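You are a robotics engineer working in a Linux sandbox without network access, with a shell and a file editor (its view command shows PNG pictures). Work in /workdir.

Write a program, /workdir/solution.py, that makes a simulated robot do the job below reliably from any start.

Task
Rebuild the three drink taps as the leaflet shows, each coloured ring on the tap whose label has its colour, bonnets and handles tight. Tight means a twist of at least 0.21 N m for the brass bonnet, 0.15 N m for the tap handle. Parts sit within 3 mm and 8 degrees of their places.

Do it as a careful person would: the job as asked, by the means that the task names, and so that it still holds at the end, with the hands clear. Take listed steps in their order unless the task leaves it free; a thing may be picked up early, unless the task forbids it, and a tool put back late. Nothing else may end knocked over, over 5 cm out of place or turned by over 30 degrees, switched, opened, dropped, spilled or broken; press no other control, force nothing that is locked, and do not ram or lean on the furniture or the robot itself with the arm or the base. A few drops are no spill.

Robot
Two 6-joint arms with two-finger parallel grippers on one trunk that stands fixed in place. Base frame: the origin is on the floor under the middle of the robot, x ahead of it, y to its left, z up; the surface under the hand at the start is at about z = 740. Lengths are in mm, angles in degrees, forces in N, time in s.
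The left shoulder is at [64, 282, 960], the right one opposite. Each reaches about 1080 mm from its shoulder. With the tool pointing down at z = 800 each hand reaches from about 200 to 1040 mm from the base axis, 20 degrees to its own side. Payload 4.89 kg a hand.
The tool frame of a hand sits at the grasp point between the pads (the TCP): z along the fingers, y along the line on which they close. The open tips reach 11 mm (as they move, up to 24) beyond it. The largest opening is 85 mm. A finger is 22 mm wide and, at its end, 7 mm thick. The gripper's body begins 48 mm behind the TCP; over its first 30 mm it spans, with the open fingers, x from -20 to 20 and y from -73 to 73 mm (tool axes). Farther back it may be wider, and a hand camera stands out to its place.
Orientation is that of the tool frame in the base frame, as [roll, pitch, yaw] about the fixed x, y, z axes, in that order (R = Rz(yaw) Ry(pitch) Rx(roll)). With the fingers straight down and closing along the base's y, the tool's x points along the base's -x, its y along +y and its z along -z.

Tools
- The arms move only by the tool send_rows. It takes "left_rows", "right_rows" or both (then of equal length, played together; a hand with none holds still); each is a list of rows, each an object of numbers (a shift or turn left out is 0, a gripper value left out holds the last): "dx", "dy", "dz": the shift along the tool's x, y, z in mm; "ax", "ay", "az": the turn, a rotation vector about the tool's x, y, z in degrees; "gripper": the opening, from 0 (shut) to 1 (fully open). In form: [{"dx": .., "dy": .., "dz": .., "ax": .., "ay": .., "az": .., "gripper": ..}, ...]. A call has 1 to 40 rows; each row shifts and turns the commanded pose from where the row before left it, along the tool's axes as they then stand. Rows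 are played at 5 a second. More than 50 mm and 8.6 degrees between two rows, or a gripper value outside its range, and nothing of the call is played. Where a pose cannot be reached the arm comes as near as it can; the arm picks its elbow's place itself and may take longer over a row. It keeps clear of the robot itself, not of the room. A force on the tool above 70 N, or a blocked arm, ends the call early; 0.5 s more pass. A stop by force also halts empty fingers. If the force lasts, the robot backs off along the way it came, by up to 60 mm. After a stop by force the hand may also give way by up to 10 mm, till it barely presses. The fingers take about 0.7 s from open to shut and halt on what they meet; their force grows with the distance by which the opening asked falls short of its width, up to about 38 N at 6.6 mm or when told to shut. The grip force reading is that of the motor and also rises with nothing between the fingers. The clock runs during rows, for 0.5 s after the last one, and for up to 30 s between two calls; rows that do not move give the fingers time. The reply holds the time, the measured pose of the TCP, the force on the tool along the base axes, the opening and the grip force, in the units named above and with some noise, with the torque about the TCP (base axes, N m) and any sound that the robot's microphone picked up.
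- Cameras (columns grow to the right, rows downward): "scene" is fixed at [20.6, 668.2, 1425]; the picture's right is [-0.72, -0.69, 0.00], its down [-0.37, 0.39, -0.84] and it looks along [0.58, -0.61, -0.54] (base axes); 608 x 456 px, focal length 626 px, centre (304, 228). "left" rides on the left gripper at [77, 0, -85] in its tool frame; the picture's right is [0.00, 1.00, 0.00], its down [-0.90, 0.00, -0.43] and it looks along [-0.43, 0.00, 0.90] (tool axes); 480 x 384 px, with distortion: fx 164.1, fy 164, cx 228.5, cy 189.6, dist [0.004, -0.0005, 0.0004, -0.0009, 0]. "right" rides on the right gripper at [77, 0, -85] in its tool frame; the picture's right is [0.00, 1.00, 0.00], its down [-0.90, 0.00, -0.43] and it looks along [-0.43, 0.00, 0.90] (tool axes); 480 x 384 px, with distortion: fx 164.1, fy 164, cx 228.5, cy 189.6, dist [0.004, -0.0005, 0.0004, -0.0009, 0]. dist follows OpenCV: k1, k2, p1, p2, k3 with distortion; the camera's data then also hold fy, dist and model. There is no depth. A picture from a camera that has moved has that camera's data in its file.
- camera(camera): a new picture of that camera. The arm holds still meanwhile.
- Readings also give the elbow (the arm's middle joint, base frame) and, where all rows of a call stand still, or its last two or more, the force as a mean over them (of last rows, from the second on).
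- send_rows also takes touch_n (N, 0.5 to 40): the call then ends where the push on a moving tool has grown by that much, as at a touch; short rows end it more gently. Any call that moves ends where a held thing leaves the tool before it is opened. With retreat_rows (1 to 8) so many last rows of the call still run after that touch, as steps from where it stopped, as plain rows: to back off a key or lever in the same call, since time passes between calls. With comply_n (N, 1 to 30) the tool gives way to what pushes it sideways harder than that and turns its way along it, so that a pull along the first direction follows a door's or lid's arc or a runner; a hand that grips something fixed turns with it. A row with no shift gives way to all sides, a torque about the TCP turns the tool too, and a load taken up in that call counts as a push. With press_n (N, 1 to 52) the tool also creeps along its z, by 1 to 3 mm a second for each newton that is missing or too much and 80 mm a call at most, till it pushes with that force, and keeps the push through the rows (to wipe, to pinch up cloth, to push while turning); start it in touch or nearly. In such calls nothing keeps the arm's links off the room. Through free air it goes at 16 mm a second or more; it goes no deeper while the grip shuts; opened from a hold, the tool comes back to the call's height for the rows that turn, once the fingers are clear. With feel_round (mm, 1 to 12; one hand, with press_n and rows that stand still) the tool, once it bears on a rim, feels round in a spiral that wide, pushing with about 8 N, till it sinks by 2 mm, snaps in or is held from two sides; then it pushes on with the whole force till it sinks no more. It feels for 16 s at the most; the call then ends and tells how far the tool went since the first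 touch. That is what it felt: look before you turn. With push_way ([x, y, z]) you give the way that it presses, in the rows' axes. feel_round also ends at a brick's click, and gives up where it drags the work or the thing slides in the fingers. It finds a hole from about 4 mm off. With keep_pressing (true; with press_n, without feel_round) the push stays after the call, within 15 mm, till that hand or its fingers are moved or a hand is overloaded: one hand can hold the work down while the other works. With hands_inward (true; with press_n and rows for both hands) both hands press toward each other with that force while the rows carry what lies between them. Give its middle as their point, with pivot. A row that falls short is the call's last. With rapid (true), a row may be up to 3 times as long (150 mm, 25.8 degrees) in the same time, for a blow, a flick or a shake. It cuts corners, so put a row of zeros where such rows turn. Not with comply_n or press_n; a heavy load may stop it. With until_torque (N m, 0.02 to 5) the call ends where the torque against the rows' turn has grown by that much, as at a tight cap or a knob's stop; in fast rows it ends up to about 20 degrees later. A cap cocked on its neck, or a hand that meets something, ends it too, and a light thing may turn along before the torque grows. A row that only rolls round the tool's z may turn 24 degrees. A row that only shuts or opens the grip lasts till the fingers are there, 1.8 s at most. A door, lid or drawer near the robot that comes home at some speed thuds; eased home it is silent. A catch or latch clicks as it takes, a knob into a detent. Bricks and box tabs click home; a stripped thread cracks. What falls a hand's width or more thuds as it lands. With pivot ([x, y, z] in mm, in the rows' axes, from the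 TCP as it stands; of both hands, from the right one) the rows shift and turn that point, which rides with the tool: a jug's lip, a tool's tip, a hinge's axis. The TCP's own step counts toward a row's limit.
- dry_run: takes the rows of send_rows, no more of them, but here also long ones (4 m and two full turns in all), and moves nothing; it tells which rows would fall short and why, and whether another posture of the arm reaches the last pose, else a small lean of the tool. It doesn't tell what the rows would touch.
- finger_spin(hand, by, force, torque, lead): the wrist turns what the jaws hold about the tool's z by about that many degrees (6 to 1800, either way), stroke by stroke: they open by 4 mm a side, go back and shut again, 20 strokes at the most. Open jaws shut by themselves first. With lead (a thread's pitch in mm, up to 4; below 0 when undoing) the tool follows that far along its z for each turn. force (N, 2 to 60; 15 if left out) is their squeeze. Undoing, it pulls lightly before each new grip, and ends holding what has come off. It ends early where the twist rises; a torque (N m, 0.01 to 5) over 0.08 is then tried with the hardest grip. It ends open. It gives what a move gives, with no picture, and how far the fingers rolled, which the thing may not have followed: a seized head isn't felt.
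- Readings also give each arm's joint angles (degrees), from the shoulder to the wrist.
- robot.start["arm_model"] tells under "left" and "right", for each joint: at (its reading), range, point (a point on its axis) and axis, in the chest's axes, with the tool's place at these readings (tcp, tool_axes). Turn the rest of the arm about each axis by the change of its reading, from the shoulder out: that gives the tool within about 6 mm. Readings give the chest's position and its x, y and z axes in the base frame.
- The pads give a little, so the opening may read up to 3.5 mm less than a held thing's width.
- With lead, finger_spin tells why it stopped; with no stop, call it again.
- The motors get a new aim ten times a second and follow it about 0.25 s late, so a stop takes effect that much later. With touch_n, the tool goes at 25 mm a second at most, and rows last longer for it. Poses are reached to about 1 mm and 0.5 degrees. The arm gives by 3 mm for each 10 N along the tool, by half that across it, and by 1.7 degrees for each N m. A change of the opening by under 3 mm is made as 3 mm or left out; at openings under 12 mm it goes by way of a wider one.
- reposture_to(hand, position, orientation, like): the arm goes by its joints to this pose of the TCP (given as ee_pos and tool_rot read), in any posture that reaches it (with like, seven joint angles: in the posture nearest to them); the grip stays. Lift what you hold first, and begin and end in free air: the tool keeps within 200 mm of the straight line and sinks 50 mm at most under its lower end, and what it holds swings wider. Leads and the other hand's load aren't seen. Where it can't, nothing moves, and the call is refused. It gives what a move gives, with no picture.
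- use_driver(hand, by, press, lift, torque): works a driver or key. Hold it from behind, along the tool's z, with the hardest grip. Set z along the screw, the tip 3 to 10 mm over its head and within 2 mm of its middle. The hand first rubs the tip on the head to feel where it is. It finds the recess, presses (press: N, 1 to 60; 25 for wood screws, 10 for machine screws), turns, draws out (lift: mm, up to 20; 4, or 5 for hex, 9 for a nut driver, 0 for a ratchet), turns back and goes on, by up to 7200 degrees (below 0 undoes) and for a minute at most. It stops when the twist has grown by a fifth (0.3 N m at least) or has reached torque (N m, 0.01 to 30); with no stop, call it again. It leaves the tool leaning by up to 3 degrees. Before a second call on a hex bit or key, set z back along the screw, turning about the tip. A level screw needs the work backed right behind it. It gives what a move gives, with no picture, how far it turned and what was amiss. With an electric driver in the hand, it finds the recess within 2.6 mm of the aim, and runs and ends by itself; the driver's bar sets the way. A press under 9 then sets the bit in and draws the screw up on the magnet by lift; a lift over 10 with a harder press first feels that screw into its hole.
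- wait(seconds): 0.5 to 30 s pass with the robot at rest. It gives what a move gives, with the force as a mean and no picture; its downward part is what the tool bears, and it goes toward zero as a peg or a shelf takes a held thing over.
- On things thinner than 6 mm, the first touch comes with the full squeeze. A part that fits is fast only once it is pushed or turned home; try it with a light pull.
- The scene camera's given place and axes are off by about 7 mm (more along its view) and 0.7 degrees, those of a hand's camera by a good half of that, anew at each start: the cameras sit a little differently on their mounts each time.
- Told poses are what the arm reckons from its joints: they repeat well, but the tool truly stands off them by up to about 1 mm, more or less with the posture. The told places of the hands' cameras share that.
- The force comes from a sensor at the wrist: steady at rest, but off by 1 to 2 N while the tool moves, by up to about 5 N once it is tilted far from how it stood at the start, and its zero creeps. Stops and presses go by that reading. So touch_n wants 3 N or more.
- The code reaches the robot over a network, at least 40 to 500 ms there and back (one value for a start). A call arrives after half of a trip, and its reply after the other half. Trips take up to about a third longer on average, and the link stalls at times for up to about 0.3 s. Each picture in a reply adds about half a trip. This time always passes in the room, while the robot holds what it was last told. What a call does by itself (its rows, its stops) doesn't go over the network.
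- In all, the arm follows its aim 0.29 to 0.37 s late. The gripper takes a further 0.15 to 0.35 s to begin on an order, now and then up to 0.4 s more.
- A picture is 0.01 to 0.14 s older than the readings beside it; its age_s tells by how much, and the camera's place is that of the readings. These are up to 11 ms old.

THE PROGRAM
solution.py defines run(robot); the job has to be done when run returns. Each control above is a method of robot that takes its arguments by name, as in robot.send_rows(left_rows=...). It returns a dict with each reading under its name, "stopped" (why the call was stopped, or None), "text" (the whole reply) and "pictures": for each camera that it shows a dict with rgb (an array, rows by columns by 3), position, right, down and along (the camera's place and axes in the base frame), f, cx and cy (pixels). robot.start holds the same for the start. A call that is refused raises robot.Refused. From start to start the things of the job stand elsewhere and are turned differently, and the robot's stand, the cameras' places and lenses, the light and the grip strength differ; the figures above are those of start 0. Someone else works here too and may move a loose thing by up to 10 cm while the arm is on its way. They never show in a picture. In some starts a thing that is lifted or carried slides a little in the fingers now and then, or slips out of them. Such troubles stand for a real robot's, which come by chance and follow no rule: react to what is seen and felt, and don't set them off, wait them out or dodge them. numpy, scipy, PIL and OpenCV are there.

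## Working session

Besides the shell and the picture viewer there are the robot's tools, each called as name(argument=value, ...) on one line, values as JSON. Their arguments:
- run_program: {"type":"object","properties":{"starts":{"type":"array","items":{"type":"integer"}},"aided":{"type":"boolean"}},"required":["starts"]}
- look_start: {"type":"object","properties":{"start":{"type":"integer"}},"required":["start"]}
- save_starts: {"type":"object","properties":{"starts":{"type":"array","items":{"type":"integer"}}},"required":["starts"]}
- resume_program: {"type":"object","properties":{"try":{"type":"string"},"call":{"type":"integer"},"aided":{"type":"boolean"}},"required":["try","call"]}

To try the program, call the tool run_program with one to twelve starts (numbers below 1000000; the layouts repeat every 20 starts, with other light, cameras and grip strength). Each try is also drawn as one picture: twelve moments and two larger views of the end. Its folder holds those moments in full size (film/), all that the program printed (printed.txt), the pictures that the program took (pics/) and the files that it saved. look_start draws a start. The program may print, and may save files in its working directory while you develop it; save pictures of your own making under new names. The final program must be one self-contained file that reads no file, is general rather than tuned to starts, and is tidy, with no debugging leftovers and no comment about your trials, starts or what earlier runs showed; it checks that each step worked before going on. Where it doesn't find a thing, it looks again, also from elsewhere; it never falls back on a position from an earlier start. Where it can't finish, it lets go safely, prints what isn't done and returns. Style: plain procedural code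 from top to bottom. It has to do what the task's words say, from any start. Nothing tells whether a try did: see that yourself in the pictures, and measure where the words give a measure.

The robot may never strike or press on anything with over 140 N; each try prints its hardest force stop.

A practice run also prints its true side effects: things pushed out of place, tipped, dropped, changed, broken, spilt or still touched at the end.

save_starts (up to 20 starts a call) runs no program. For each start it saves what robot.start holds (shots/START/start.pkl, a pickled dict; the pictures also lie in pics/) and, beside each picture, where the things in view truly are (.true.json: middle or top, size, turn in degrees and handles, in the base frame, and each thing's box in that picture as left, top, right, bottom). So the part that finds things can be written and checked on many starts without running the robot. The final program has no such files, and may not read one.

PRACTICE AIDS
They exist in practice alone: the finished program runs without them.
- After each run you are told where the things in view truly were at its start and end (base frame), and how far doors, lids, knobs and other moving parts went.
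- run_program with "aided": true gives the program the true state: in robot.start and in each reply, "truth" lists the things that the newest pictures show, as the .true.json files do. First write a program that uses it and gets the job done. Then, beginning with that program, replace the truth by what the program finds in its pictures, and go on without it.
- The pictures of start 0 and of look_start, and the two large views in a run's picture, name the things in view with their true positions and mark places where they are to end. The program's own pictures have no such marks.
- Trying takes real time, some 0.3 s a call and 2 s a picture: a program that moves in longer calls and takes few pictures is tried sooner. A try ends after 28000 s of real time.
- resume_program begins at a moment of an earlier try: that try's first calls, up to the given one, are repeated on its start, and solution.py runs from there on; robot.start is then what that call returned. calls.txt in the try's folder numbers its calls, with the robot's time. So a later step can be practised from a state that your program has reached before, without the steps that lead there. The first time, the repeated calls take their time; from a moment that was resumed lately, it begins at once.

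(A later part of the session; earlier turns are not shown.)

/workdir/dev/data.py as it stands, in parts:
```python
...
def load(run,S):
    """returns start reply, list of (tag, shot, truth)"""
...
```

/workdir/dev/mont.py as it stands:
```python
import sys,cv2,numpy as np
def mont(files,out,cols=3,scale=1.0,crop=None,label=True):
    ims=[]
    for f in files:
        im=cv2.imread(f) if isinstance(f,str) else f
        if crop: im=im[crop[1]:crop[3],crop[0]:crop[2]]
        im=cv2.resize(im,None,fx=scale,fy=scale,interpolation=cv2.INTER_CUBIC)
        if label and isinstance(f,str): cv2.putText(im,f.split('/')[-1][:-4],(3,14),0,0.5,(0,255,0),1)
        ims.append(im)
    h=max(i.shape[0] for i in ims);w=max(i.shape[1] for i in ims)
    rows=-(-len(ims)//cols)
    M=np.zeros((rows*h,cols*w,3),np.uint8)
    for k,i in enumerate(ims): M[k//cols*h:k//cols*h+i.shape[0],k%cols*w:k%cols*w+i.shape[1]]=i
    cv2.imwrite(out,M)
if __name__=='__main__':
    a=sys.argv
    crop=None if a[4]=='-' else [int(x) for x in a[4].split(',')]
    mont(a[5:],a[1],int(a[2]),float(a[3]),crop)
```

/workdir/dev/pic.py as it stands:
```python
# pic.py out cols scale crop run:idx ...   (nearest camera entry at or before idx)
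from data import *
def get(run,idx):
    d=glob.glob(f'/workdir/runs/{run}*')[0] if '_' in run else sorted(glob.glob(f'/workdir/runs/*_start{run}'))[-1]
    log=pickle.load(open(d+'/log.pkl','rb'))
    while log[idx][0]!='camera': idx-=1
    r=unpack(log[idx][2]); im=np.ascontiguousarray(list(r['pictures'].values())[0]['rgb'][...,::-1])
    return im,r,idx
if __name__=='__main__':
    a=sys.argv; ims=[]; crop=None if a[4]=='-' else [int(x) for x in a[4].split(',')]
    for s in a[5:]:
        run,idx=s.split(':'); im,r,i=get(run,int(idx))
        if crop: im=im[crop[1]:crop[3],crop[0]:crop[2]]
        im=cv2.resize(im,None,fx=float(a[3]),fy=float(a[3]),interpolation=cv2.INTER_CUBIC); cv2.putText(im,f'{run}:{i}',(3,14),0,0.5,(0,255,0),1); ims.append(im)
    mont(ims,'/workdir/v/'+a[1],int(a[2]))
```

View /workdir/runs/028_start209/film.png

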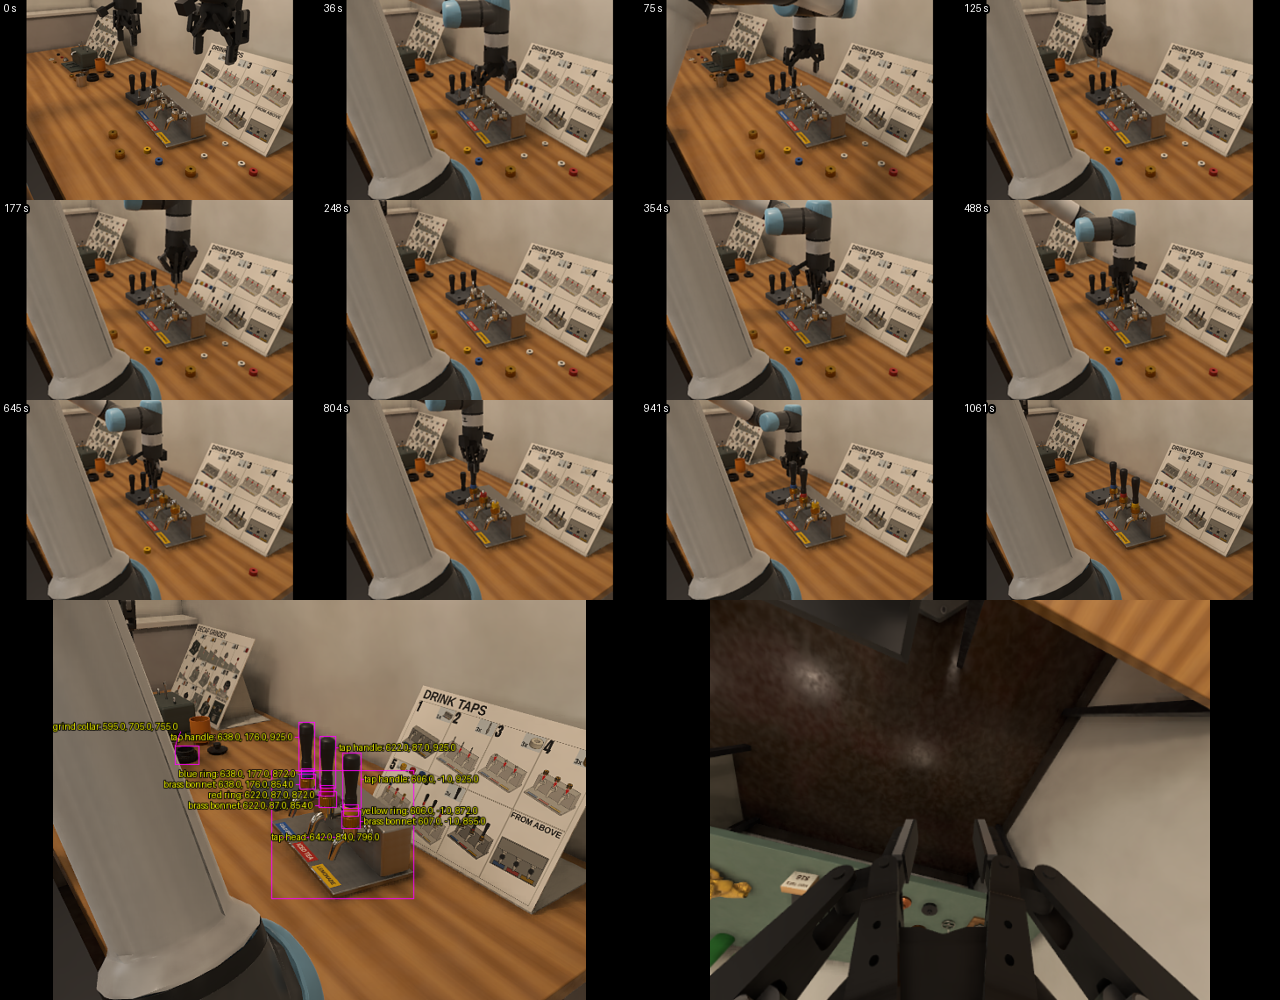

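```bash
cd /workdir/dev && cat > tr2.py <<'EOF'
from data import *
d=glob.glob(f'/workdir/runs/{sys.argv[1]}*')[0]
log=pickle.load(open(d+'/log.pkl','rb'))
lo,hi=int(sys.argv[2]),int(sys.argv[3])
near=np.array([float(x) for x in sys.argv[4].split(',')])
last={}
for i,(n,kw,r) in enumerate(log):
    if lo<=i<=hi and n!='note' and r.get('truth'):
        for t in r['truth']:
            c=np.array(t['centre'])
            if np.hypot(*(c[:2]-near))<15 and 'head' not in t['name']:
                s=str((t['centre'],t.get('yaw'),t.get('tilt')))
                if last.get(t['name'])!=s: print(i,t['name'],s)
                last[t['name']]=s
EOF
python -c "
from data import *
d=glob.glob('/workdir/runs/028_start209')[0]
log=pickle.load(open(d+'/log.pkl','rb'))
print(log[0][2]['truth'][1]); print(log[0][2]['truth'][2])
"; python tr2.py 028_start209 130 760 606,-1; echo; python tr2.py 028_start209 130 760 622,87
```

```text
{'name': 'tap lever', 'centre': [654.0, 315.0, 777.0], 'size': [13.0, 13.0, 64.0], 'yaw': -90.0, 'tilt': 0, 'foot_top_z': [745.0, 808.0]}
{'name': 'nylon bush', 'centre': [615.0, -145.0, 744.0], 'size': [21.0, 20.0, 8.0], 'yaw': -165.0, 'tilt': 0, 'foot_top_z': [740.0, 748.0]}
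140 tap lever ([608.0, -2.0, 939.0], -100.0, 0)
141 tap lever ([608.0, -2.0, 890.0], -100.0, 0)
144 tap lever ([608.0, -1.0, 886.0], -100.0, 0)
145 tap lever ([608.0, -2.0, 861.0], -100.0, 0)
147 tap lever ([607.0, -2.0, 861.0], -100.0, 2)
267 nylon bush ([608.0, -1.0, 924.0], 9.0, 180)
268 nylon bush ([608.0, -1.0, 903.0], 9.0, 180)
272 nylon bush ([608.0, -1.0, 900.0], 9.0, 180)
273 nylon bush ([608.0, -2.0, 896.0], 9.0, 180)
275 nylon bush ([608.0, -5.0, 885.0], 9.0, 180)
275 tap lever ([608.0, -3.0, 861.0], -100.0, 3)
279 nylon bush ([609.0, -1.0, 857.0], 9.0, 180)
279 tap lever ([608.0, -1.0, 861.0], -100.0, 1)
281 nylon bush ([608.0, 0.0, 857.0], 9.0, 178)
281 tap lever ([607.0, -1.0, 861.0], -100.0, 2)
393 brass bonnet ([606.0, -1.0, 930.0], 0.0, 0)
394 brass bonnet ([606.0, -1.0, 909.0], 0.0, 0)
398 brass bonnet ([607.0, -1.0, 906.0], 0.0, 0)
399 nylon bush ([607.0, 0.0, 857.0], 9.0, 179)
399 tap lever ([607.0, -1.0, 861.0], -100.0, 1)
399 brass bonnet ([607.0, -1.0, 860.0], 0.0, 0)
401 brass bonnet ([607.0, -1.0, 859.0], -176.0, 0)
406 nylon bush ([607.0, 0.0, 857.0], 9.0, 178)
406 tap lever ([607.0, -1.0, 861.0], -100.0, 2)
406 brass bonnet ([607.0, -1.0, 857.0], -146.0, 0)
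411 brass bonnet ([607.0, -1.0, 855.0], -116.0, 0)
415 brass bonnet ([607.0, -1.0, 856.0], -115.0, 0)
416 nylon bush ([608.0, -1.0, 856.0], 8.0, 180)
416 tap lever ([607.0, -1.0, 860.0], -100.0, 1)
416 brass bonnet ([607.0, -1.0, 855.0], 68.0, 0)
418 nylon bush ([608.0, -1.0, 856.0], 7.0, 180)
418 brass bonnet ([607.0, -1.0, 855.0], 65.0, 0)
419 nylon bush ([608.0, -1.0, 856.0], 6.0, 180)
419 tap lever ([607.0, -1.0, 860.0], -101.0, 1)
419 brass bonnet ([607.0, -1.0, 854.0], 61.0, 0)
420 nylon bush ([608.0, -1.0, 856.0], 4.0, 180)
420 brass bonnet ([607.0, -1.0, 854.0], 57.0, 0)
421 nylon bush ([608.0, -1.0, 856.0], 3.0, 180)
421 tap lever ([607.0, -2.0, 860.0], -101.0, 1)
421 brass bonnet ([607.0, -1.0, 854.0], 54.0, 0)
422 nylon bush ([608.0, -1.0, 856.0], 2.0, 180)
422 brass bonnet ([607.0, -1.0, 854.0], 51.0, 0)
423 nylon bush ([608.0, -1.0, 856.0], 0.0, 180)
423 brass bonnet ([607.0, -1.0, 854.0], 48.0, 0)
424 nylon bush ([607.0, -1.0, 856.0], -1.0, 180)
424 tap lever ([607.0, -2.0, 860.0], -101.0, 2)
424 brass bonnet ([607.0, -1.0, 854.0], 44.0, 0)
425 nylon bush ([607.0, -1.0, 856.0], -3.0, 180)
425 brass bonnet ([607.0, -1.0, 854.0], 41.0, 0)
426 nylon bush ([607.0, -1.0, 856.0], -4.0, 180)
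426 brass bonnet ([607.0, -1.0, 854.0], 38.0, 0)
427 nylon bush ([607.0, -1.0, 856.0], -6.0, 180)
427 brass bonnet ([607.0, -1.0, 854.0], 37.0, 0)
428 brass bonnet ([607.0, -1.0, 854.0], 36.0, 0)
429 nylon bush ([607.0, -1.0, 856.0], -7.0, 180)
432 tap lever ([607.0, -2.0, 860.0], -101.0, 1)
433 brass bonnet ([607.0, -1.0, 854.0], 35.0, 0)
434 nylon bush ([607.0, -1.0, 856.0], -8.0, 180)
437 brass bonnet ([607.0, -1.0, 854.0], 34.0, 0)
520 yellow ring ([608.0, -1.0, 927.0], 150.0, 0)
521 yellow ring ([607.0, -1.0, 907.0], 150.0, 0)
525 yellow ring ([607.0, -1.0, 904.0], 150.0, 0)
526 yellow ring ([607.0, -1.0, 898.0], 150.0, 0)
528 yellow ring ([607.0, -1.0, 872.0], 150.0, 0)
552 brass bonnet ([607.0, -1.0, 854.0], 35.0, 0)
626 tap lever ([606.0, -2.0, 860.0], -101.0, 1)
626 yellow ring ([607.0, -1.0, 872.0], 149.0, 0)
631 yellow ring ([607.0, -2.0, 872.0], 149.0, 0)
636 tap lever ([606.0, -2.0, 860.0], -102.0, 1)
636 yellow ring ([606.0, -2.0, 872.0], 149.0, 0)
664 tap handle ([608.0, -2.0, 1032.0], -10.0, 0)
665 tap handle ([607.0, -3.0, 948.0], -16.0, 1)
668 tap handle ([608.0, -2.0, 945.0], -16.0, 2)
669 tap handle ([608.0, -2.0, 938.0], -16.0, 2)
671 tap lever ([607.0, -2.0, 860.0], -102.0, 1)
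671 yellow ring ([606.0, -2.0, 872.0], 150.0, 0)
671 tap handle ([606.0, -2.0, 929.0], -16.0, 1)
673 tap handle ([605.0, -2.0, 929.0], 168.0, 1)
675 tap lever ([606.0, -2.0, 860.0], -102.0, 1)
677 tap lever ([607.0, -2.0, 860.0], -102.0, 1)
678 tap lever ([607.0, -1.0, 860.0], -102.0, 1)
678 tap handle ([606.0, -2.0, 928.0], -162.0, 1)
680 tap lever ([607.0, -2.0, 860.0], -102.0, 1)
680 tap handle ([605.0, -2.0, 928.0], -162.0, 1)
682 tap lever ([607.0, -1.0, 860.0], -102.0, 1)
682 tap handle ([606.0, -1.0, 928.0], -162.0, 1)
683 yellow ring ([606.0, -1.0, 872.0], 150.0, 0)
683 brass bonnet ([607.0, -1.0, 855.0], 35.0, 0)
683 tap handle ([606.0, -1.0, 926.0], -132.0, 1)
687 tap handle ([606.0, -1.0, 926.0], -132.0, 0)
688 tap lever ([607.0, -1.0, 860.0], -102.0, 0)
688 tap handle ([606.0, -1.0, 925.0], -102.0, 0)
692 tap lever ([607.0, -1.0, 860.0], -102.0, 1)
693 tap lever ([607.0, -1.0, 860.0], -102.0, 0)
693 tap handle ([606.0, -1.0, 925.0], 155.0, 0)
696 tap lever ([607.0, -1.0, 860.0], -102.0, 1)
696 tap handle ([606.0, -1.0, 925.0], -116.0, 1)
697 tap handle ([606.0, -1.0, 925.0], 156.0, 0)
700 tap handle ([606.0, -1.0, 925.0], -114.0, 1)
701 tap handle ([606.0, -1.0, 925.0], 156.0, 0)
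704 tap handle ([606.0, -1.0, 925.0], -115.0, 1)
705 tap handle ([606.0, -1.0, 925.0], 153.0, 0)
708 tap handle ([606.0, -1.0, 925.0], -117.0, 1)
709 tap handle ([606.0, -1.0, 925.0], 165.0, 0)
712 tap handle ([606.0, -1.0, 925.0], -129.0, 1)
713 tap handle ([606.0, -1.0, 925.0], 166.0, 0)
716 tap handle ([606.0, -1.0, 925.0], -149.0, 1)
717 tap handle ([606.0, -1.0, 925.0], 154.0, 0)
720 tap handle ([606.0, -1.0, 925.0], -160.0, 1)
721 tap handle ([606.0, -1.0, 925.0], 155.0, 0)
724 tap handle ([606.0, -1.0, 925.0], -160.0, 0)
725 tap handle ([606.0, -1.0, 925.0], 153.0, 0)
728 nylon bush ([607.0, -1.0, 856.0], -7.0, 180)
728 tap handle ([606.0, -1.0, 925.0], -161.0, 0)
729 tap handle ([606.0, -1.0, 925.0], 153.0, 0)
732 tap handle ([606.0, -1.0, 925.0], -160.0, 0)
733 tap handle ([606.0, -1.0, 925.0], 161.0, 0)
736 tap handle ([606.0, -1.0, 925.0], -176.0, 0)
737 tap handle ([606.0, -1.0, 925.0], 156.0, 0)
740 tap handle ([606.0, -1.0, 925.0], 179.0, 0)
741 tap handle ([606.0, -1.0, 925.0], 153.0, 0)
744 tap handle ([606.0, -1.0, 925.0], 177.0, 0)
745 tap handle ([606.0, -1.0, 925.0], 154.0, 0)
748 tap lever ([607.0, -1.0, 860.0], -102.0, 0)
748 tap handle ([606.0, -1.0, 925.0], 177.0, 0)
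749 tap lever ([607.0, -1.0, 860.0], -102.0, 1)

130 tap lever ([622.0, 87.0, 861.0], -100.0, 2)
207 nylon bush ([623.0, 88.0, 923.0], -156.0, 0)
208 nylon bush ([624.0, 87.0, 903.0], -156.0, 0)
212 nylon bush ([622.0, 87.0, 900.0], -156.0, 0)
213 tap lever ([622.0, 88.0, 861.0], -100.0, 2)
213 nylon bush ([622.0, 87.0, 856.0], -156.0, 0)
215 nylon bush ([622.0, 87.0, 856.0], -156.0, 1)
303 nylon bush ([622.0, 88.0, 856.0], -156.0, 1)
347 brass bonnet ([623.0, 87.0, 930.0], -90.0, 0)
348 brass bonnet ([623.0, 86.0, 908.0], -90.0, 0)
352 brass bonnet ([623.0, 87.0, 905.0], -90.0, 0)
353 tap lever ([622.0, 87.0, 861.0], -100.0, 1)
353 nylon bush ([622.0, 87.0, 856.0], -156.0, 1)
353 brass bonnet ([623.0, 87.0, 860.0], -89.0, 0)
355 tap lever ([622.0, 88.0, 861.0], -100.0, 1)
355 brass bonnet ([623.0, 87.0, 859.0], 97.0, 0)
360 brass bonnet ([623.0, 87.0, 857.0], 127.0, 0)
362 tap lever ([622.0, 87.0, 861.0], -100.0, 1)
365 brass bonnet ([622.0, 87.0, 856.0], 157.0, 0)
370 tap lever ([622.0, 87.0, 860.0], -100.0, 1)
370 nylon bush ([622.0, 87.0, 856.0], -162.0, 0)
370 brass bonnet ([622.0, 87.0, 854.0], -89.0, 0)
372 brass bonnet ([622.0, 87.0, 854.0], -91.0, 0)
373 nylon bush ([622.0, 87.0, 856.0], -163.0, 0)
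373 brass bonnet ([622.0, 87.0, 854.0], -94.0, 0)
374 brass bonnet ([622.0, 87.0, 854.0], -95.0, 0)
496 red ring ([622.0, 88.0, 926.0], 117.0, 0)
497 red ring ([622.0, 87.0, 906.0], 117.0, 0)
501 red ring ([622.0, 87.0, 903.0], 117.0, 0)
502 tap lever ([622.0, 87.0, 860.0], -100.0, 0)
502 red ring ([622.0, 87.0, 872.0], 117.0, 0)
504 tap lever ([622.0, 87.0, 860.0], -100.0, 1)
526 red ring ([622.0, 87.0, 872.0], 119.0, 0)
559 red ring ([622.0, 88.0, 872.0], 119.0, 0)
609 tap handle ([621.0, 86.0, 1032.0], -10.0, 2)
610 tap handle ([621.0, 87.0, 947.0], -10.0, 2)
613 tap handle ([621.0, 87.0, 944.0], -10.0, 2)
614 red ring ([622.0, 87.0, 872.0], 119.0, 0)
614 tap handle ([622.0, 88.0, 929.0], -10.0, 1)
616 tap lever ([622.0, 87.0, 861.0], -103.0, 0)
616 tap handle ([622.0, 87.0, 929.0], 173.0, 0)
620 tap lever ([622.0, 88.0, 861.0], -103.0, 1)
620 tap handle ([623.0, 89.0, 929.0], 173.0, 1)
621 tap lever ([622.0, 88.0, 860.0], -105.0, 1)
621 tap handle ([622.0, 88.0, 928.0], -156.0, 1)
623 tap lever ([622.0, 88.0, 861.0], -105.0, 0)
623 tap handle ([622.0, 88.0, 928.0], -157.0, 0)
625 tap lever ([622.0, 87.0, 861.0], -105.0, 0)
625 tap handle ([621.0, 87.0, 928.0], -157.0, 0)
626 tap lever ([622.0, 87.0, 860.0], -106.0, 0)
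626 tap handle ([621.0, 87.0, 927.0], -127.0, 0)
628 tap handle ([622.0, 87.0, 927.0], -126.0, 0)
630 tap handle ([622.0, 88.0, 927.0], -126.0, 0)
631 tap lever ([622.0, 87.0, 860.0], -107.0, 0)
631 tap handle ([621.0, 87.0, 925.0], -96.0, 0)
633 tap lever ([622.0, 87.0, 860.0], -106.0, 0)
633 tap handle ([621.0, 87.0, 925.0], -97.0, 0)
636 tap lever ([622.0, 87.0, 861.0], -102.0, 0)
636 red ring ([622.0, 87.0, 872.0], 124.0, 0)
636 nylon bush ([622.0, 87.0, 856.0], -158.0, 0)
636 tap handle ([622.0, 87.0, 925.0], -32.0, 0)
636 brass bonnet ([622.0, 87.0, 854.0], -90.0, 0)
638 tap lever ([622.0, 87.0, 861.0], -105.0, 0)
638 red ring ([622.0, 87.0, 872.0], 121.0, 0)
638 nylon bush ([622.0, 87.0, 856.0], -161.0, 0)
638 tap handle ([622.0, 87.0, 925.0], -35.0, 0)
638 brass bonnet ([622.0, 87.0, 854.0], -93.0, 0)
639 tap lever ([622.0, 87.0, 861.0], -107.0, 0)
639 red ring ([622.0, 87.0, 872.0], 119.0, 0)
639 nylon bush ([622.0, 87.0, 856.0], -163.0, 0)
639 tap handle ([622.0, 87.0, 925.0], -39.0, 0)
639 brass bonnet ([622.0, 87.0, 854.0], -95.0, 0)
640 tap handle ([622.0, 87.0, 925.0], -43.0, 0)
641 tap lever ([622.0, 87.0, 861.0], -108.0, 0)
641 nylon bush ([622.0, 87.0, 856.0], -164.0, 0)
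641 tap handle ([622.0, 87.0, 925.0], -46.0, 0)
641 brass bonnet ([622.0, 87.0, 854.0], -96.0, 0)
642 red ring ([622.0, 87.0, 872.0], 118.0, 0)
642 tap handle ([622.0, 87.0, 925.0], -50.0, 0)
645 tap lever ([622.0, 87.0, 861.0], -101.0, 0)
645 red ring ([622.0, 87.0, 872.0], 125.0, 0)
645 nylon bush ([622.0, 87.0, 856.0], -157.0, 0)
645 tap handle ([622.0, 87.0, 925.0], -43.0, 0)
645 brass bonnet ([622.0, 87.0, 854.0], -89.0, 0)
673 tap lever ([622.0, 87.0, 861.0], -100.0, 0)
678 tap handle ([622.0, 87.0, 925.0], -42.0, 0)
685 tap lever ([622.0, 87.0, 861.0], -99.0, 0)
688 tap handle ([622.0, 87.0, 925.0], -41.0, 0)
696 tap lever ([622.0, 87.0, 861.0], -98.0, 0)
700 tap handle ([622.0, 87.0, 925.0], -40.0, 0)
704 red ring ([622.0, 87.0, 872.0], 126.0, 0)
708 tap lever ([622.0, 87.0, 861.0], -97.0, 0)
712 tap handle ([622.0, 87.0, 925.0], -39.0, 0)
721 tap lever ([622.0, 87.0, 861.0], -96.0, 0)
728 tap handle ([622.0, 87.0, 925.0], -38.0, 0)
744 tap lever ([622.0, 87.0, 861.0], -95.0, 0)
```

```bash
cd /workdir/dev && python - <<'EOF'
from data import *
d=glob.glob('/workdir/runs/028_start209')[0]
log=pickle.load(open(d+'/log.pkl','rb'))
for lo,hi in ((272,282),(398,438),(668,700)):
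  for i in range(lo,hi):
    n,kw,r=log[i]
    if n=='note': print('   ',i,kw[0][:90]); continue
    rows=kw.get('left_rows') or []
    print(i,n,len(rows),{k:v for k,v in kw.items() if 'rows' not in k},r['left_ee_pos'],r['left_tool_rot'],r['left_contact_force'],r['left_moment'],r['left_width'],(r.get('stopped') or '')[:25], [ (k,r[k]) for k in r if 'sound' in k or 'hear' in k])
EOF
```

```text
272 send_rows 4 {} [608.5, -0.1, 921.3] [179.9, 0.0, 170.2] [0.0, 0.0, -1.2] [-0.04, -0.02, -0.01] 20.8  []
273 send_rows 17 {'touch_n': 4} [608.6, -0.7, 917.2] [179.9, 0.0, 170.2] [-0.5, 0.3, 0.5] [-0.1, -0.08, -0.01] 20.8 stopped in row 4 (left ha []
    274 lowered [ 0.58 -0.2  39.7 ] [-0.5, 0.3, 0.5] stopped in row 4 (left hand): the force 
275 send_rows 5 {'press_n': 6, 'feel_round': 3} [608.8, -3.7, 905.5] [179.9, 0.0, 170.2] [-0.2, 0.4, 1.2] [-0.07, -0.03, -0.01] 20.8 stopped in row 5 (left ha []
    276 felt 3 [ 0.78 -3.2  28.  ] [-0.2, 0.4, 1.2] stopped in row 5 (left hand): it sank and bear
277 send_rows 11 {'touch_n': 4} [608.9, -3.7, 905.5] [179.9, 0.0, 170.2] [-0.6, 0.9, 1.4] [-0.13, -0.08, 0.01] 20.8 stopped in row 3 (left ha []
    278 lowered [ 0.88 -3.2  28.  ] [-0.6, 0.9, 1.4] stopped in row 3 (left hand): the force 
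279 send_rows 5 {'press_n': 6, 'feel_round': 4} [609.4, 0.0, 877.4] [-179.7, 0.1, 170.2] [-0.3, 0.4, 0.9] [-0.09, 0.0, 0.02] 20.8 stopped in row 5 (left ha []
    280 felt 4 [ 1.38  0.5  -0.1 ] [-0.3, 0.4, 0.9] stopped in row 5 (left hand): it sank and bear
281 send_rows 1 {} [609.4, -0.1, 877.4] [-179.7, 0.1, 170.2] [0.2, 0.0, -0.5] [-0.03, 0.0, 0.02] 39.7  []
398 send_rows 4 {} [607.6, -0.2, 921.6] [179.9, 0.1, 170.2] [-0.3, 0.3, -0.7] [-0.08, -0.08, 0.0] 30.4  []
399 send_rows 17 {'touch_n': 4} [607.4, -0.4, 875.7] [-180.0, 0.0, 170.2] [-0.5, 0.0, 0.8] [-0.1, -0.07, -0.01] 30.4 stopped in row 17 (left h []
    400 lowered [-0.13  0.01 -0.7 ] [-0.5, 0.0, 0.8] stopped in row 17 (left hand): the force
401 send_rows 8 {'press_n': 3, 'until_torque': 0.12} [607.2, -0.3, 874.9] [180.0, 0.0, -5.7] [-0.5, 0.6, 3.3] [-0.12, -0.08, 0.03] 30.4  []
    402 stroke 8 [ -0.79   0.19 874.9 ] -186 [-0.5, 0.6, 3.3] 
403 send_rows 1 {} [607.5, -0.4, 873.7] [180.0, 0.0, -5.8] [-0.2, 0.7, 0.5] [-0.14, -0.06, 0.0] 47.7  []
404 send_rows 22 {'rapid': True} [607.5, -0.4, 869.8] [-179.9, 0.1, -38.3] [-0.7, -0.3, 0.1] [0.02, -0.14, -0.02] 47.7  []
405 send_rows 1 {} [607.5, -0.4, 869.9] [-179.9, 0.1, -38.2] [-0.8, -0.2, 0.2] [-0.01, -0.16, 0.01] 30.1  []
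406 send_rows 15 {'press_n': 3, 'until_torque': 0.12} [607.6, -0.3, 867.8] [180.0, 0.1, -8.1] [-0.1, 0.2, 3.3] [-0.07, -0.04, 0.02] 30.1  []
    407 stroke 15 [ -0.39   0.19 867.8 ] -188 [-0.1, 0.2, 3.3] 
408 send_rows 1 {} [607.5, -0.3, 867.1] [179.8, -0.3, -8.1] [-0.4, 0.5, -0.8] [-0.11, -0.1, -0.01] 47.4  []
409 send_rows 22 {'rapid': True} [608.1, -0.8, 868.5] [-180.0, 0.0, -38.5] [-0.4, -0.2, -0.5] [-0.02, -0.1, -0.04] 47.4  []
410 send_rows 1 {} [607.9, -0.8, 869.0] [-180.0, 0.0, -38.5] [-1.1, -0.6, -0.6] [-0.08, -0.13, -0.04] 30.1  []
411 send_rows 15 {'press_n': 3, 'until_torque': 0.12} [608.2, -0.6, 867.4] [-179.9, 0.0, -8.2] [-0.4, -0.5, 2.2] [-0.05, -0.13, 0.02] 30.1  []
    412 stroke 15 [  0.21  -0.11 867.4 ] -188 [-0.4, -0.5, 2.2] 
413 send_rows 1 {} [607.9, -0.5, 866.1] [-179.9, 0.0, -8.2] [-0.4, 0.0, -0.2] [-0.04, -0.1, -0.02] 47.4  []
414 send_rows 22 {'rapid': True} [608.0, -0.3, 866.2] [-179.9, -0.3, -38.4] [-1.2, 0.2, -0.9] [-0.06, -0.22, -0.01] 47.4  []
415 send_rows 1 {} [607.8, -0.6, 866.3] [180.0, -0.3, -38.4] [-1.0, 0.2, -0.6] [-0.07, -0.19, -0.01] 30.1  []
416 send_rows 15 {'press_n': 3, 'until_torque': 0.12} [607.1, -0.2, 865.2] [-180.0, 0.0, 144.6] [-0.4, 0.1, -0.4] [-0.1, -0.17, -0.16] 30.1 stopped in row 9 (left ha []
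    417 stroke 15 [ -0.89   0.29 865.2 ] -35 [-0.4, 0.1, -0.4] stopped in row 9 (left hand): the t
418 send_rows 3 {} [607.1, -0.2, 865.2] [180.0, 0.0, 141.2] [-1.2, 0.8, 0.8] [-0.18, 0.02, 0.08] 30.1  []
419 send_rows 3 {} [607.1, -0.2, 865.2] [-180.0, 0.0, 137.1] [0.4, -0.5, -0.2] [0.08, -0.14, 0.08] 30.1  []
420 send_rows 3 {} [607.1, -0.2, 865.1] [-180.0, 0.0, 133.3] [-0.6, 0.5, -0.4] [-0.07, -0.1, 0.16] 30.1  []
421 send_rows 3 {} [607.1, -0.2, 865.0] [180.0, 0.0, 129.5] [-0.4, 0.5, -0.2] [-0.11, -0.09, 0.19] 30.1  []
422 send_rows 3 {} [607.1, -0.1, 864.9] [-180.0, 0.0, 125.6] [-1.1, 0.5, -0.2] [-0.08, -0.2, 0.22] 30.1  []
423 send_rows 3 {} [607.2, -0.1, 864.8] [-180.0, 0.0, 121.8] [-1.3, 0.0, 0.3] [-0.01, -0.17, 0.28] 30.1  []
424 send_rows 3 {} [607.2, -0.1, 864.8] [180.0, 0.0, 117.6] [-0.1, 0.7, -0.4] [-0.1, -0.21, 0.22] 30.1  []
425 send_rows 3 {} [607.2, -0.1, 864.8] [180.0, 0.0, 113.6] [-0.8, 0.2, 0.0] [-0.07, -0.17, 0.35] 30.1  []
426 send_rows 3 {} [607.2, 0.0, 864.8] [180.0, 0.0, 109.9] [-0.5, 0.1, 0.3] [-0.06, -0.1, 0.33] 30.4  []
427 send_rows 3 {} [607.2, 0.1, 864.7] [180.0, 0.0, 105.6] [-1.1, 0.5, 0.0] [-0.11, -0.2, 0.24] 30.4  []
428 send_rows 3 {} [607.3, 0.2, 864.6] [-180.0, 0.0, 101.7] [1.7, 2.4, -4.2] [-0.13, -0.12, 0.26] 30.7  []
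429 send_rows 3 {} [607.3, 0.1, 864.7] [180.0, -0.1, 97.6] [-0.2, -0.1, -4.6] [-0.05, -0.03, 0.3] 30.7  []
430 send_rows 3 {} [607.3, 0.4, 864.7] [-180.0, -0.1, 93.5] [-0.9, 0.7, -4.8] [0.0, -0.1, 0.26] 30.7  []
431 send_rows 3 {} [607.4, -0.4, 864.8] [180.0, -0.1, 89.7] [1.9, 1.1, -4.5] [-0.14, -0.15, 0.2] 30.7  []
432 send_rows 3 {} [607.4, -0.4, 864.9] [-180.0, -0.2, 85.2] [-0.9, -0.2, -3.7] [0.03, -0.11, 0.08] 30.4  []
433 send_rows 3 {} [607.3, -0.5, 864.9] [180.0, -0.2, 81.5] [-1.2, -0.1, -1.4] [-0.14, -0.13, 0.29] 30.1  []
434 send_rows 3 {} [607.4, -0.3, 865.0] [-180.0, -0.2, 77.7] [-1.1, 0.8, -1.8] [-0.14, -0.14, 0.45] 30.1  []
    435 curve [0.09 0.09 0.17 0.2  0.23 0.29 0.23 0.36 0.34 0.25 0.27 0.31 0.27 0.21 0.09 0.3  0.4
    436 turned 1079
437 send_rows 1 {} [607.5, -0.2, 865.1] [-179.8, 0.2, 77.2] [-0.6, 0.1, -0.3] [-0.05, -0.13, -0.01] 47.4  []
668 send_rows 4 {} [607.7, -0.5, 981.8] [-179.7, 0.0, 170.5] [-0.4, 1.1, -0.6] [-0.2, -0.06, 0.0] 28.5  []
669 send_rows 7 {'touch_n': 4} [607.8, -0.3, 975.2] [-179.7, 0.0, 170.5] [0.0, -0.3, 0.3] [-0.02, -0.03, 0.01] 28.5 stopped in row 5 (left ha []
    670 lowered [ 0.64 -0.05  8.2 ] [0.0, -0.3, 0.3] stopped in row 5 (left hand): the force 
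671 send_rows 5 {'press_n': 6, 'feel_round': 3} [605.2, -1.1, 966.3] [178.6, 0.0, 170.5] [-1.9, 1.5, 0.4] [-0.19, -0.2, 0.0] 28.5 stopped in row 5 (left ha []
    672 felt 3 [-1.96 -0.85 -0.7 ] [-1.9, 1.5, 0.4] stopped in row 5 (left hand): it sank and bear
673 send_rows 8 {'press_n': 3, 'until_torque': 0.12} [605.6, -2.0, 965.5] [-179.0, 0.0, -5.6] [-2.2, -0.5, 3.9] [-0.41, -0.05, -0.01] 28.5  []
    674 stroke 8 [ -1.56  -1.75 965.5 ] -186 [-2.2, -0.5, 3.9] 
675 send_rows 1 {} [605.4, -1.8, 965.5] [-179.1, -0.1, -5.9] [-0.1, 0.7, -0.5] [-0.13, -0.01, -0.03] 48.3  []
676 send_rows 22 {'rapid': True} [607.1, 0.8, 962.2] [-179.9, 0.0, -38.5] [-0.2, 0.7, -1.8] [-0.13, -0.03, -0.04] 48.3  []
677 send_rows 1 {} [606.0, -0.9, 962.7] [-179.9, 0.0, -38.6] [-3.1, -2.1, 0.9] [-0.36, 0.12, -0.01] 28.2  []
678 send_rows 15 {'press_n': 3, 'until_torque': 0.12} [606.7, -0.9, 961.6] [-180.0, -0.1, -8.4] [-3.6, -0.9, 2.3] [-0.43, -0.1, -0.02] 28.2  []
    679 stroke 15 [ -0.46  -0.65 961.6 ] -188 [-3.6, -0.9, 2.3] 
680 send_rows 1 {} [606.4, -0.9, 961.6] [180.0, -0.2, -8.6] [-0.3, 0.8, -0.8] [-0.15, -0.04, -0.02] 48.3  []
681 send_rows 22 {'rapid': True} [607.5, 0.6, 960.1] [-179.8, 0.3, -38.5] [-0.5, 0.6, -1.2] [-0.13, -0.1, -0.04] 48.3  []
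682 send_rows 1 {} [606.5, -0.6, 960.4] [180.0, 0.3, -38.5] [-2.7, -3.1, 0.4] [-0.1, 0.03, -0.05] 28.5  []
683 send_rows 15 {'press_n': 3, 'until_torque': 0.12} [607.1, -0.3, 959.2] [179.9, -0.1, -8.5] [0.4, -2.5, 3.6] [-0.41, 0.03, 0.02] 28.5  []
    684 stroke 15 [ -0.06  -0.05 959.2 ] -189 [0.4, -2.5, 3.6] 
685 send_rows 1 {} [607.1, -0.3, 959.2] [179.9, -0.1, -8.7] [0.1, 0.6, -0.6] [-0.15, 0.0, 0.0] 48.0  []
686 send_rows 22 {'rapid': True} [607.2, 0.9, 959.6] [-179.5, 0.7, -38.2] [-0.6, 0.6, -0.8] [-0.12, -0.12, -0.02] 48.0  []
687 send_rows 1 {} [606.5, -0.2, 959.9] [-179.6, 0.7, -38.2] [-2.1, -2.3, 0.0] [-0.03, -0.06, -0.02] 28.5  []
688 send_rows 15 {'press_n': 3, 'until_torque': 0.12} [606.6, -0.1, 958.8] [-179.9, 0.1, -7.9] [-2.4, -1.0, 1.6] [-0.18, -0.12, 0.01] 28.5  []
    689 stroke 15 [ -0.56   0.15 958.8 ] -188 [-2.4, -1.0, 1.6] 
690 send_rows 1 {} [607.2, 0.5, 957.8] [-179.6, 0.6, -8.0] [-0.5, -0.1, -1.4] [-0.01, -0.1, 0.01] 48.3  []
691 send_rows 22 {'rapid': True} [607.4, 0.5, 957.8] [-179.7, 0.4, -38.5] [-0.3, 0.8, -1.0] [-0.13, -0.05, -0.05] 48.3  []
692 send_rows 1 {} [606.9, -0.3, 958.0] [-179.7, 0.4, -38.5] [-2.3, -1.8, 0.0] [-0.08, -0.03, -0.04] 28.2  []
693 send_rows 15 {'press_n': 3, 'until_torque': 0.12} [606.4, -0.5, 957.7] [180.0, 0.3, -142.0] [0.7, 0.6, 0.8] [-0.12, 0.1, -0.21] 28.2 stopped in row 7 (left ha []
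    694 stroke 15 [ -0.76  -0.25 957.7 ] 38 [0.7, 0.6, 0.8] stopped in row 7 (left hand): the torq
    695 ODD binds
696 send_rows 4 {'press_n': 3} [606.6, -0.6, 958.0] [-179.7, -0.2, -52.5] [0.1, 0.9, 1.4] [-0.21, -0.06, -0.04] 28.2  []
697 send_rows 14 {'press_n': 3, 'until_torque': 0.12} [606.4, -0.5, 957.7] [-179.9, 0.3, -141.2] [0.9, 0.4, -0.2] [-0.15, 0.02, -0.21] 28.2 stopped in row 6 (left ha []
    698 stroke 14 [ -0.76  -0.25 957.7 ] 39 [0.9, 0.4, -0.2] stopped in row 6 (left hand): the tor
    699 ODD binds
```

```bash
cd /workdir/dev && python pic.py a.png 4 4 180,215,280,305 028_start209:155 028_start209:199 028_start209:240 028_start209:259 028_start209:167 028_start209:211 028_start209:271 028_start209:224; python pic.py b.png 2 1.5 - 028_start209:250 028_start209:254 028_start209:259 028_start209:271
```

```text
(no output)
```

View /workdir/v/a.png

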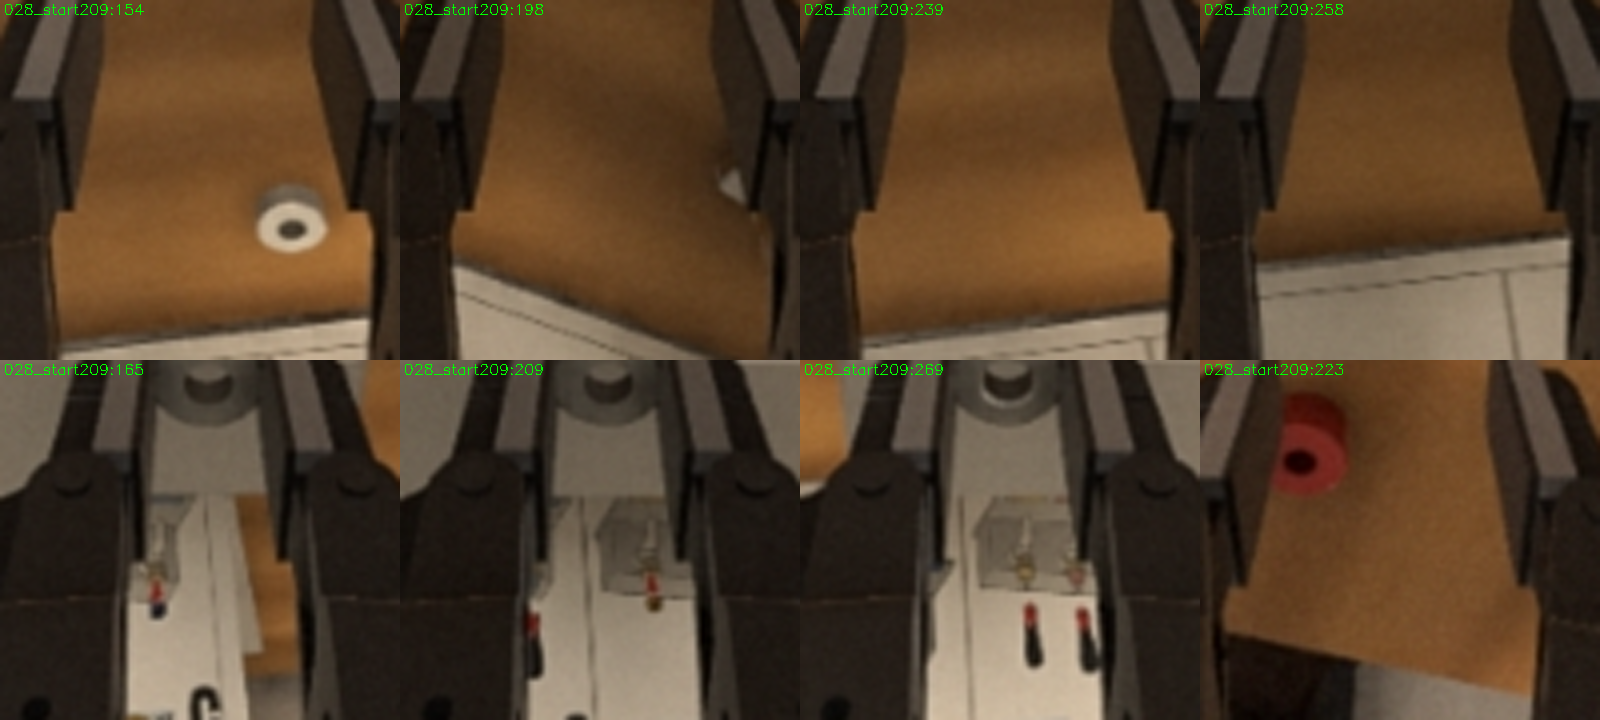

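View /workdir/v/b.png

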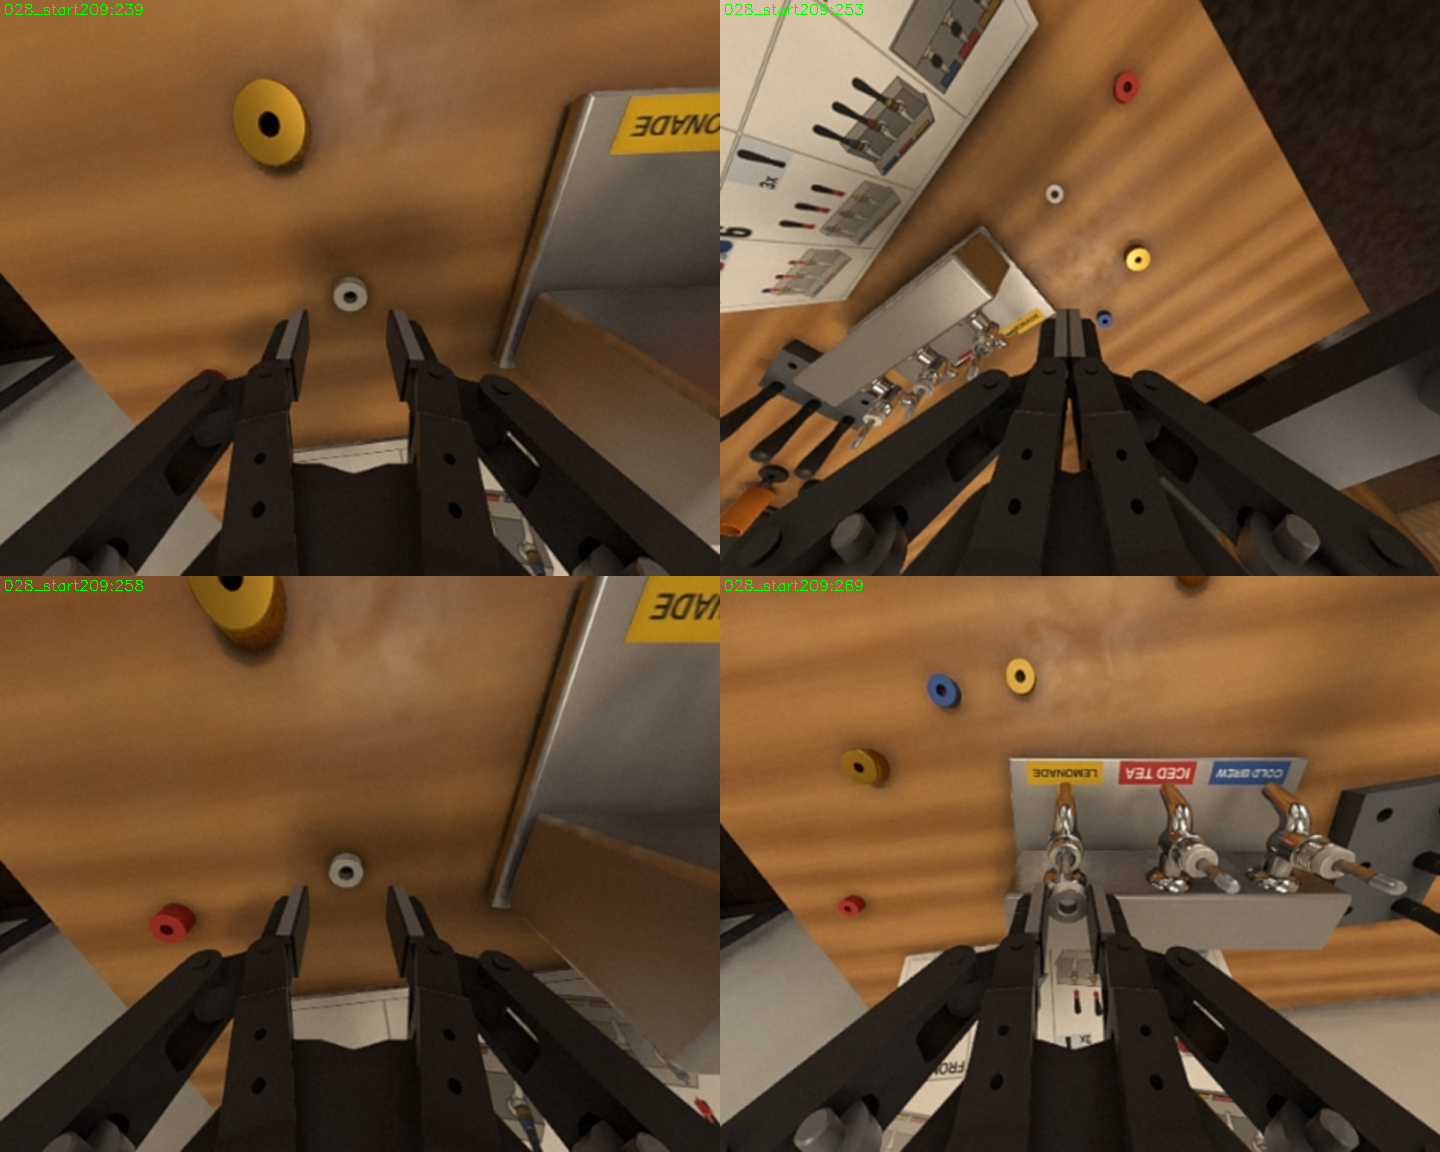

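```bash
cd /workdir/dev && python pic.py a.png 4 8 208,172,258,222 028_start209:155 028_start209:199 028_start209:240 028_start209:259 028_start209:224 028_start210:170 028_start211:170 028_start137:170; python pic.py b.png 3 8 205,192,260,247 028_start209:167 028_start209:211 028_start209:271;
```

```text
(no output)
```

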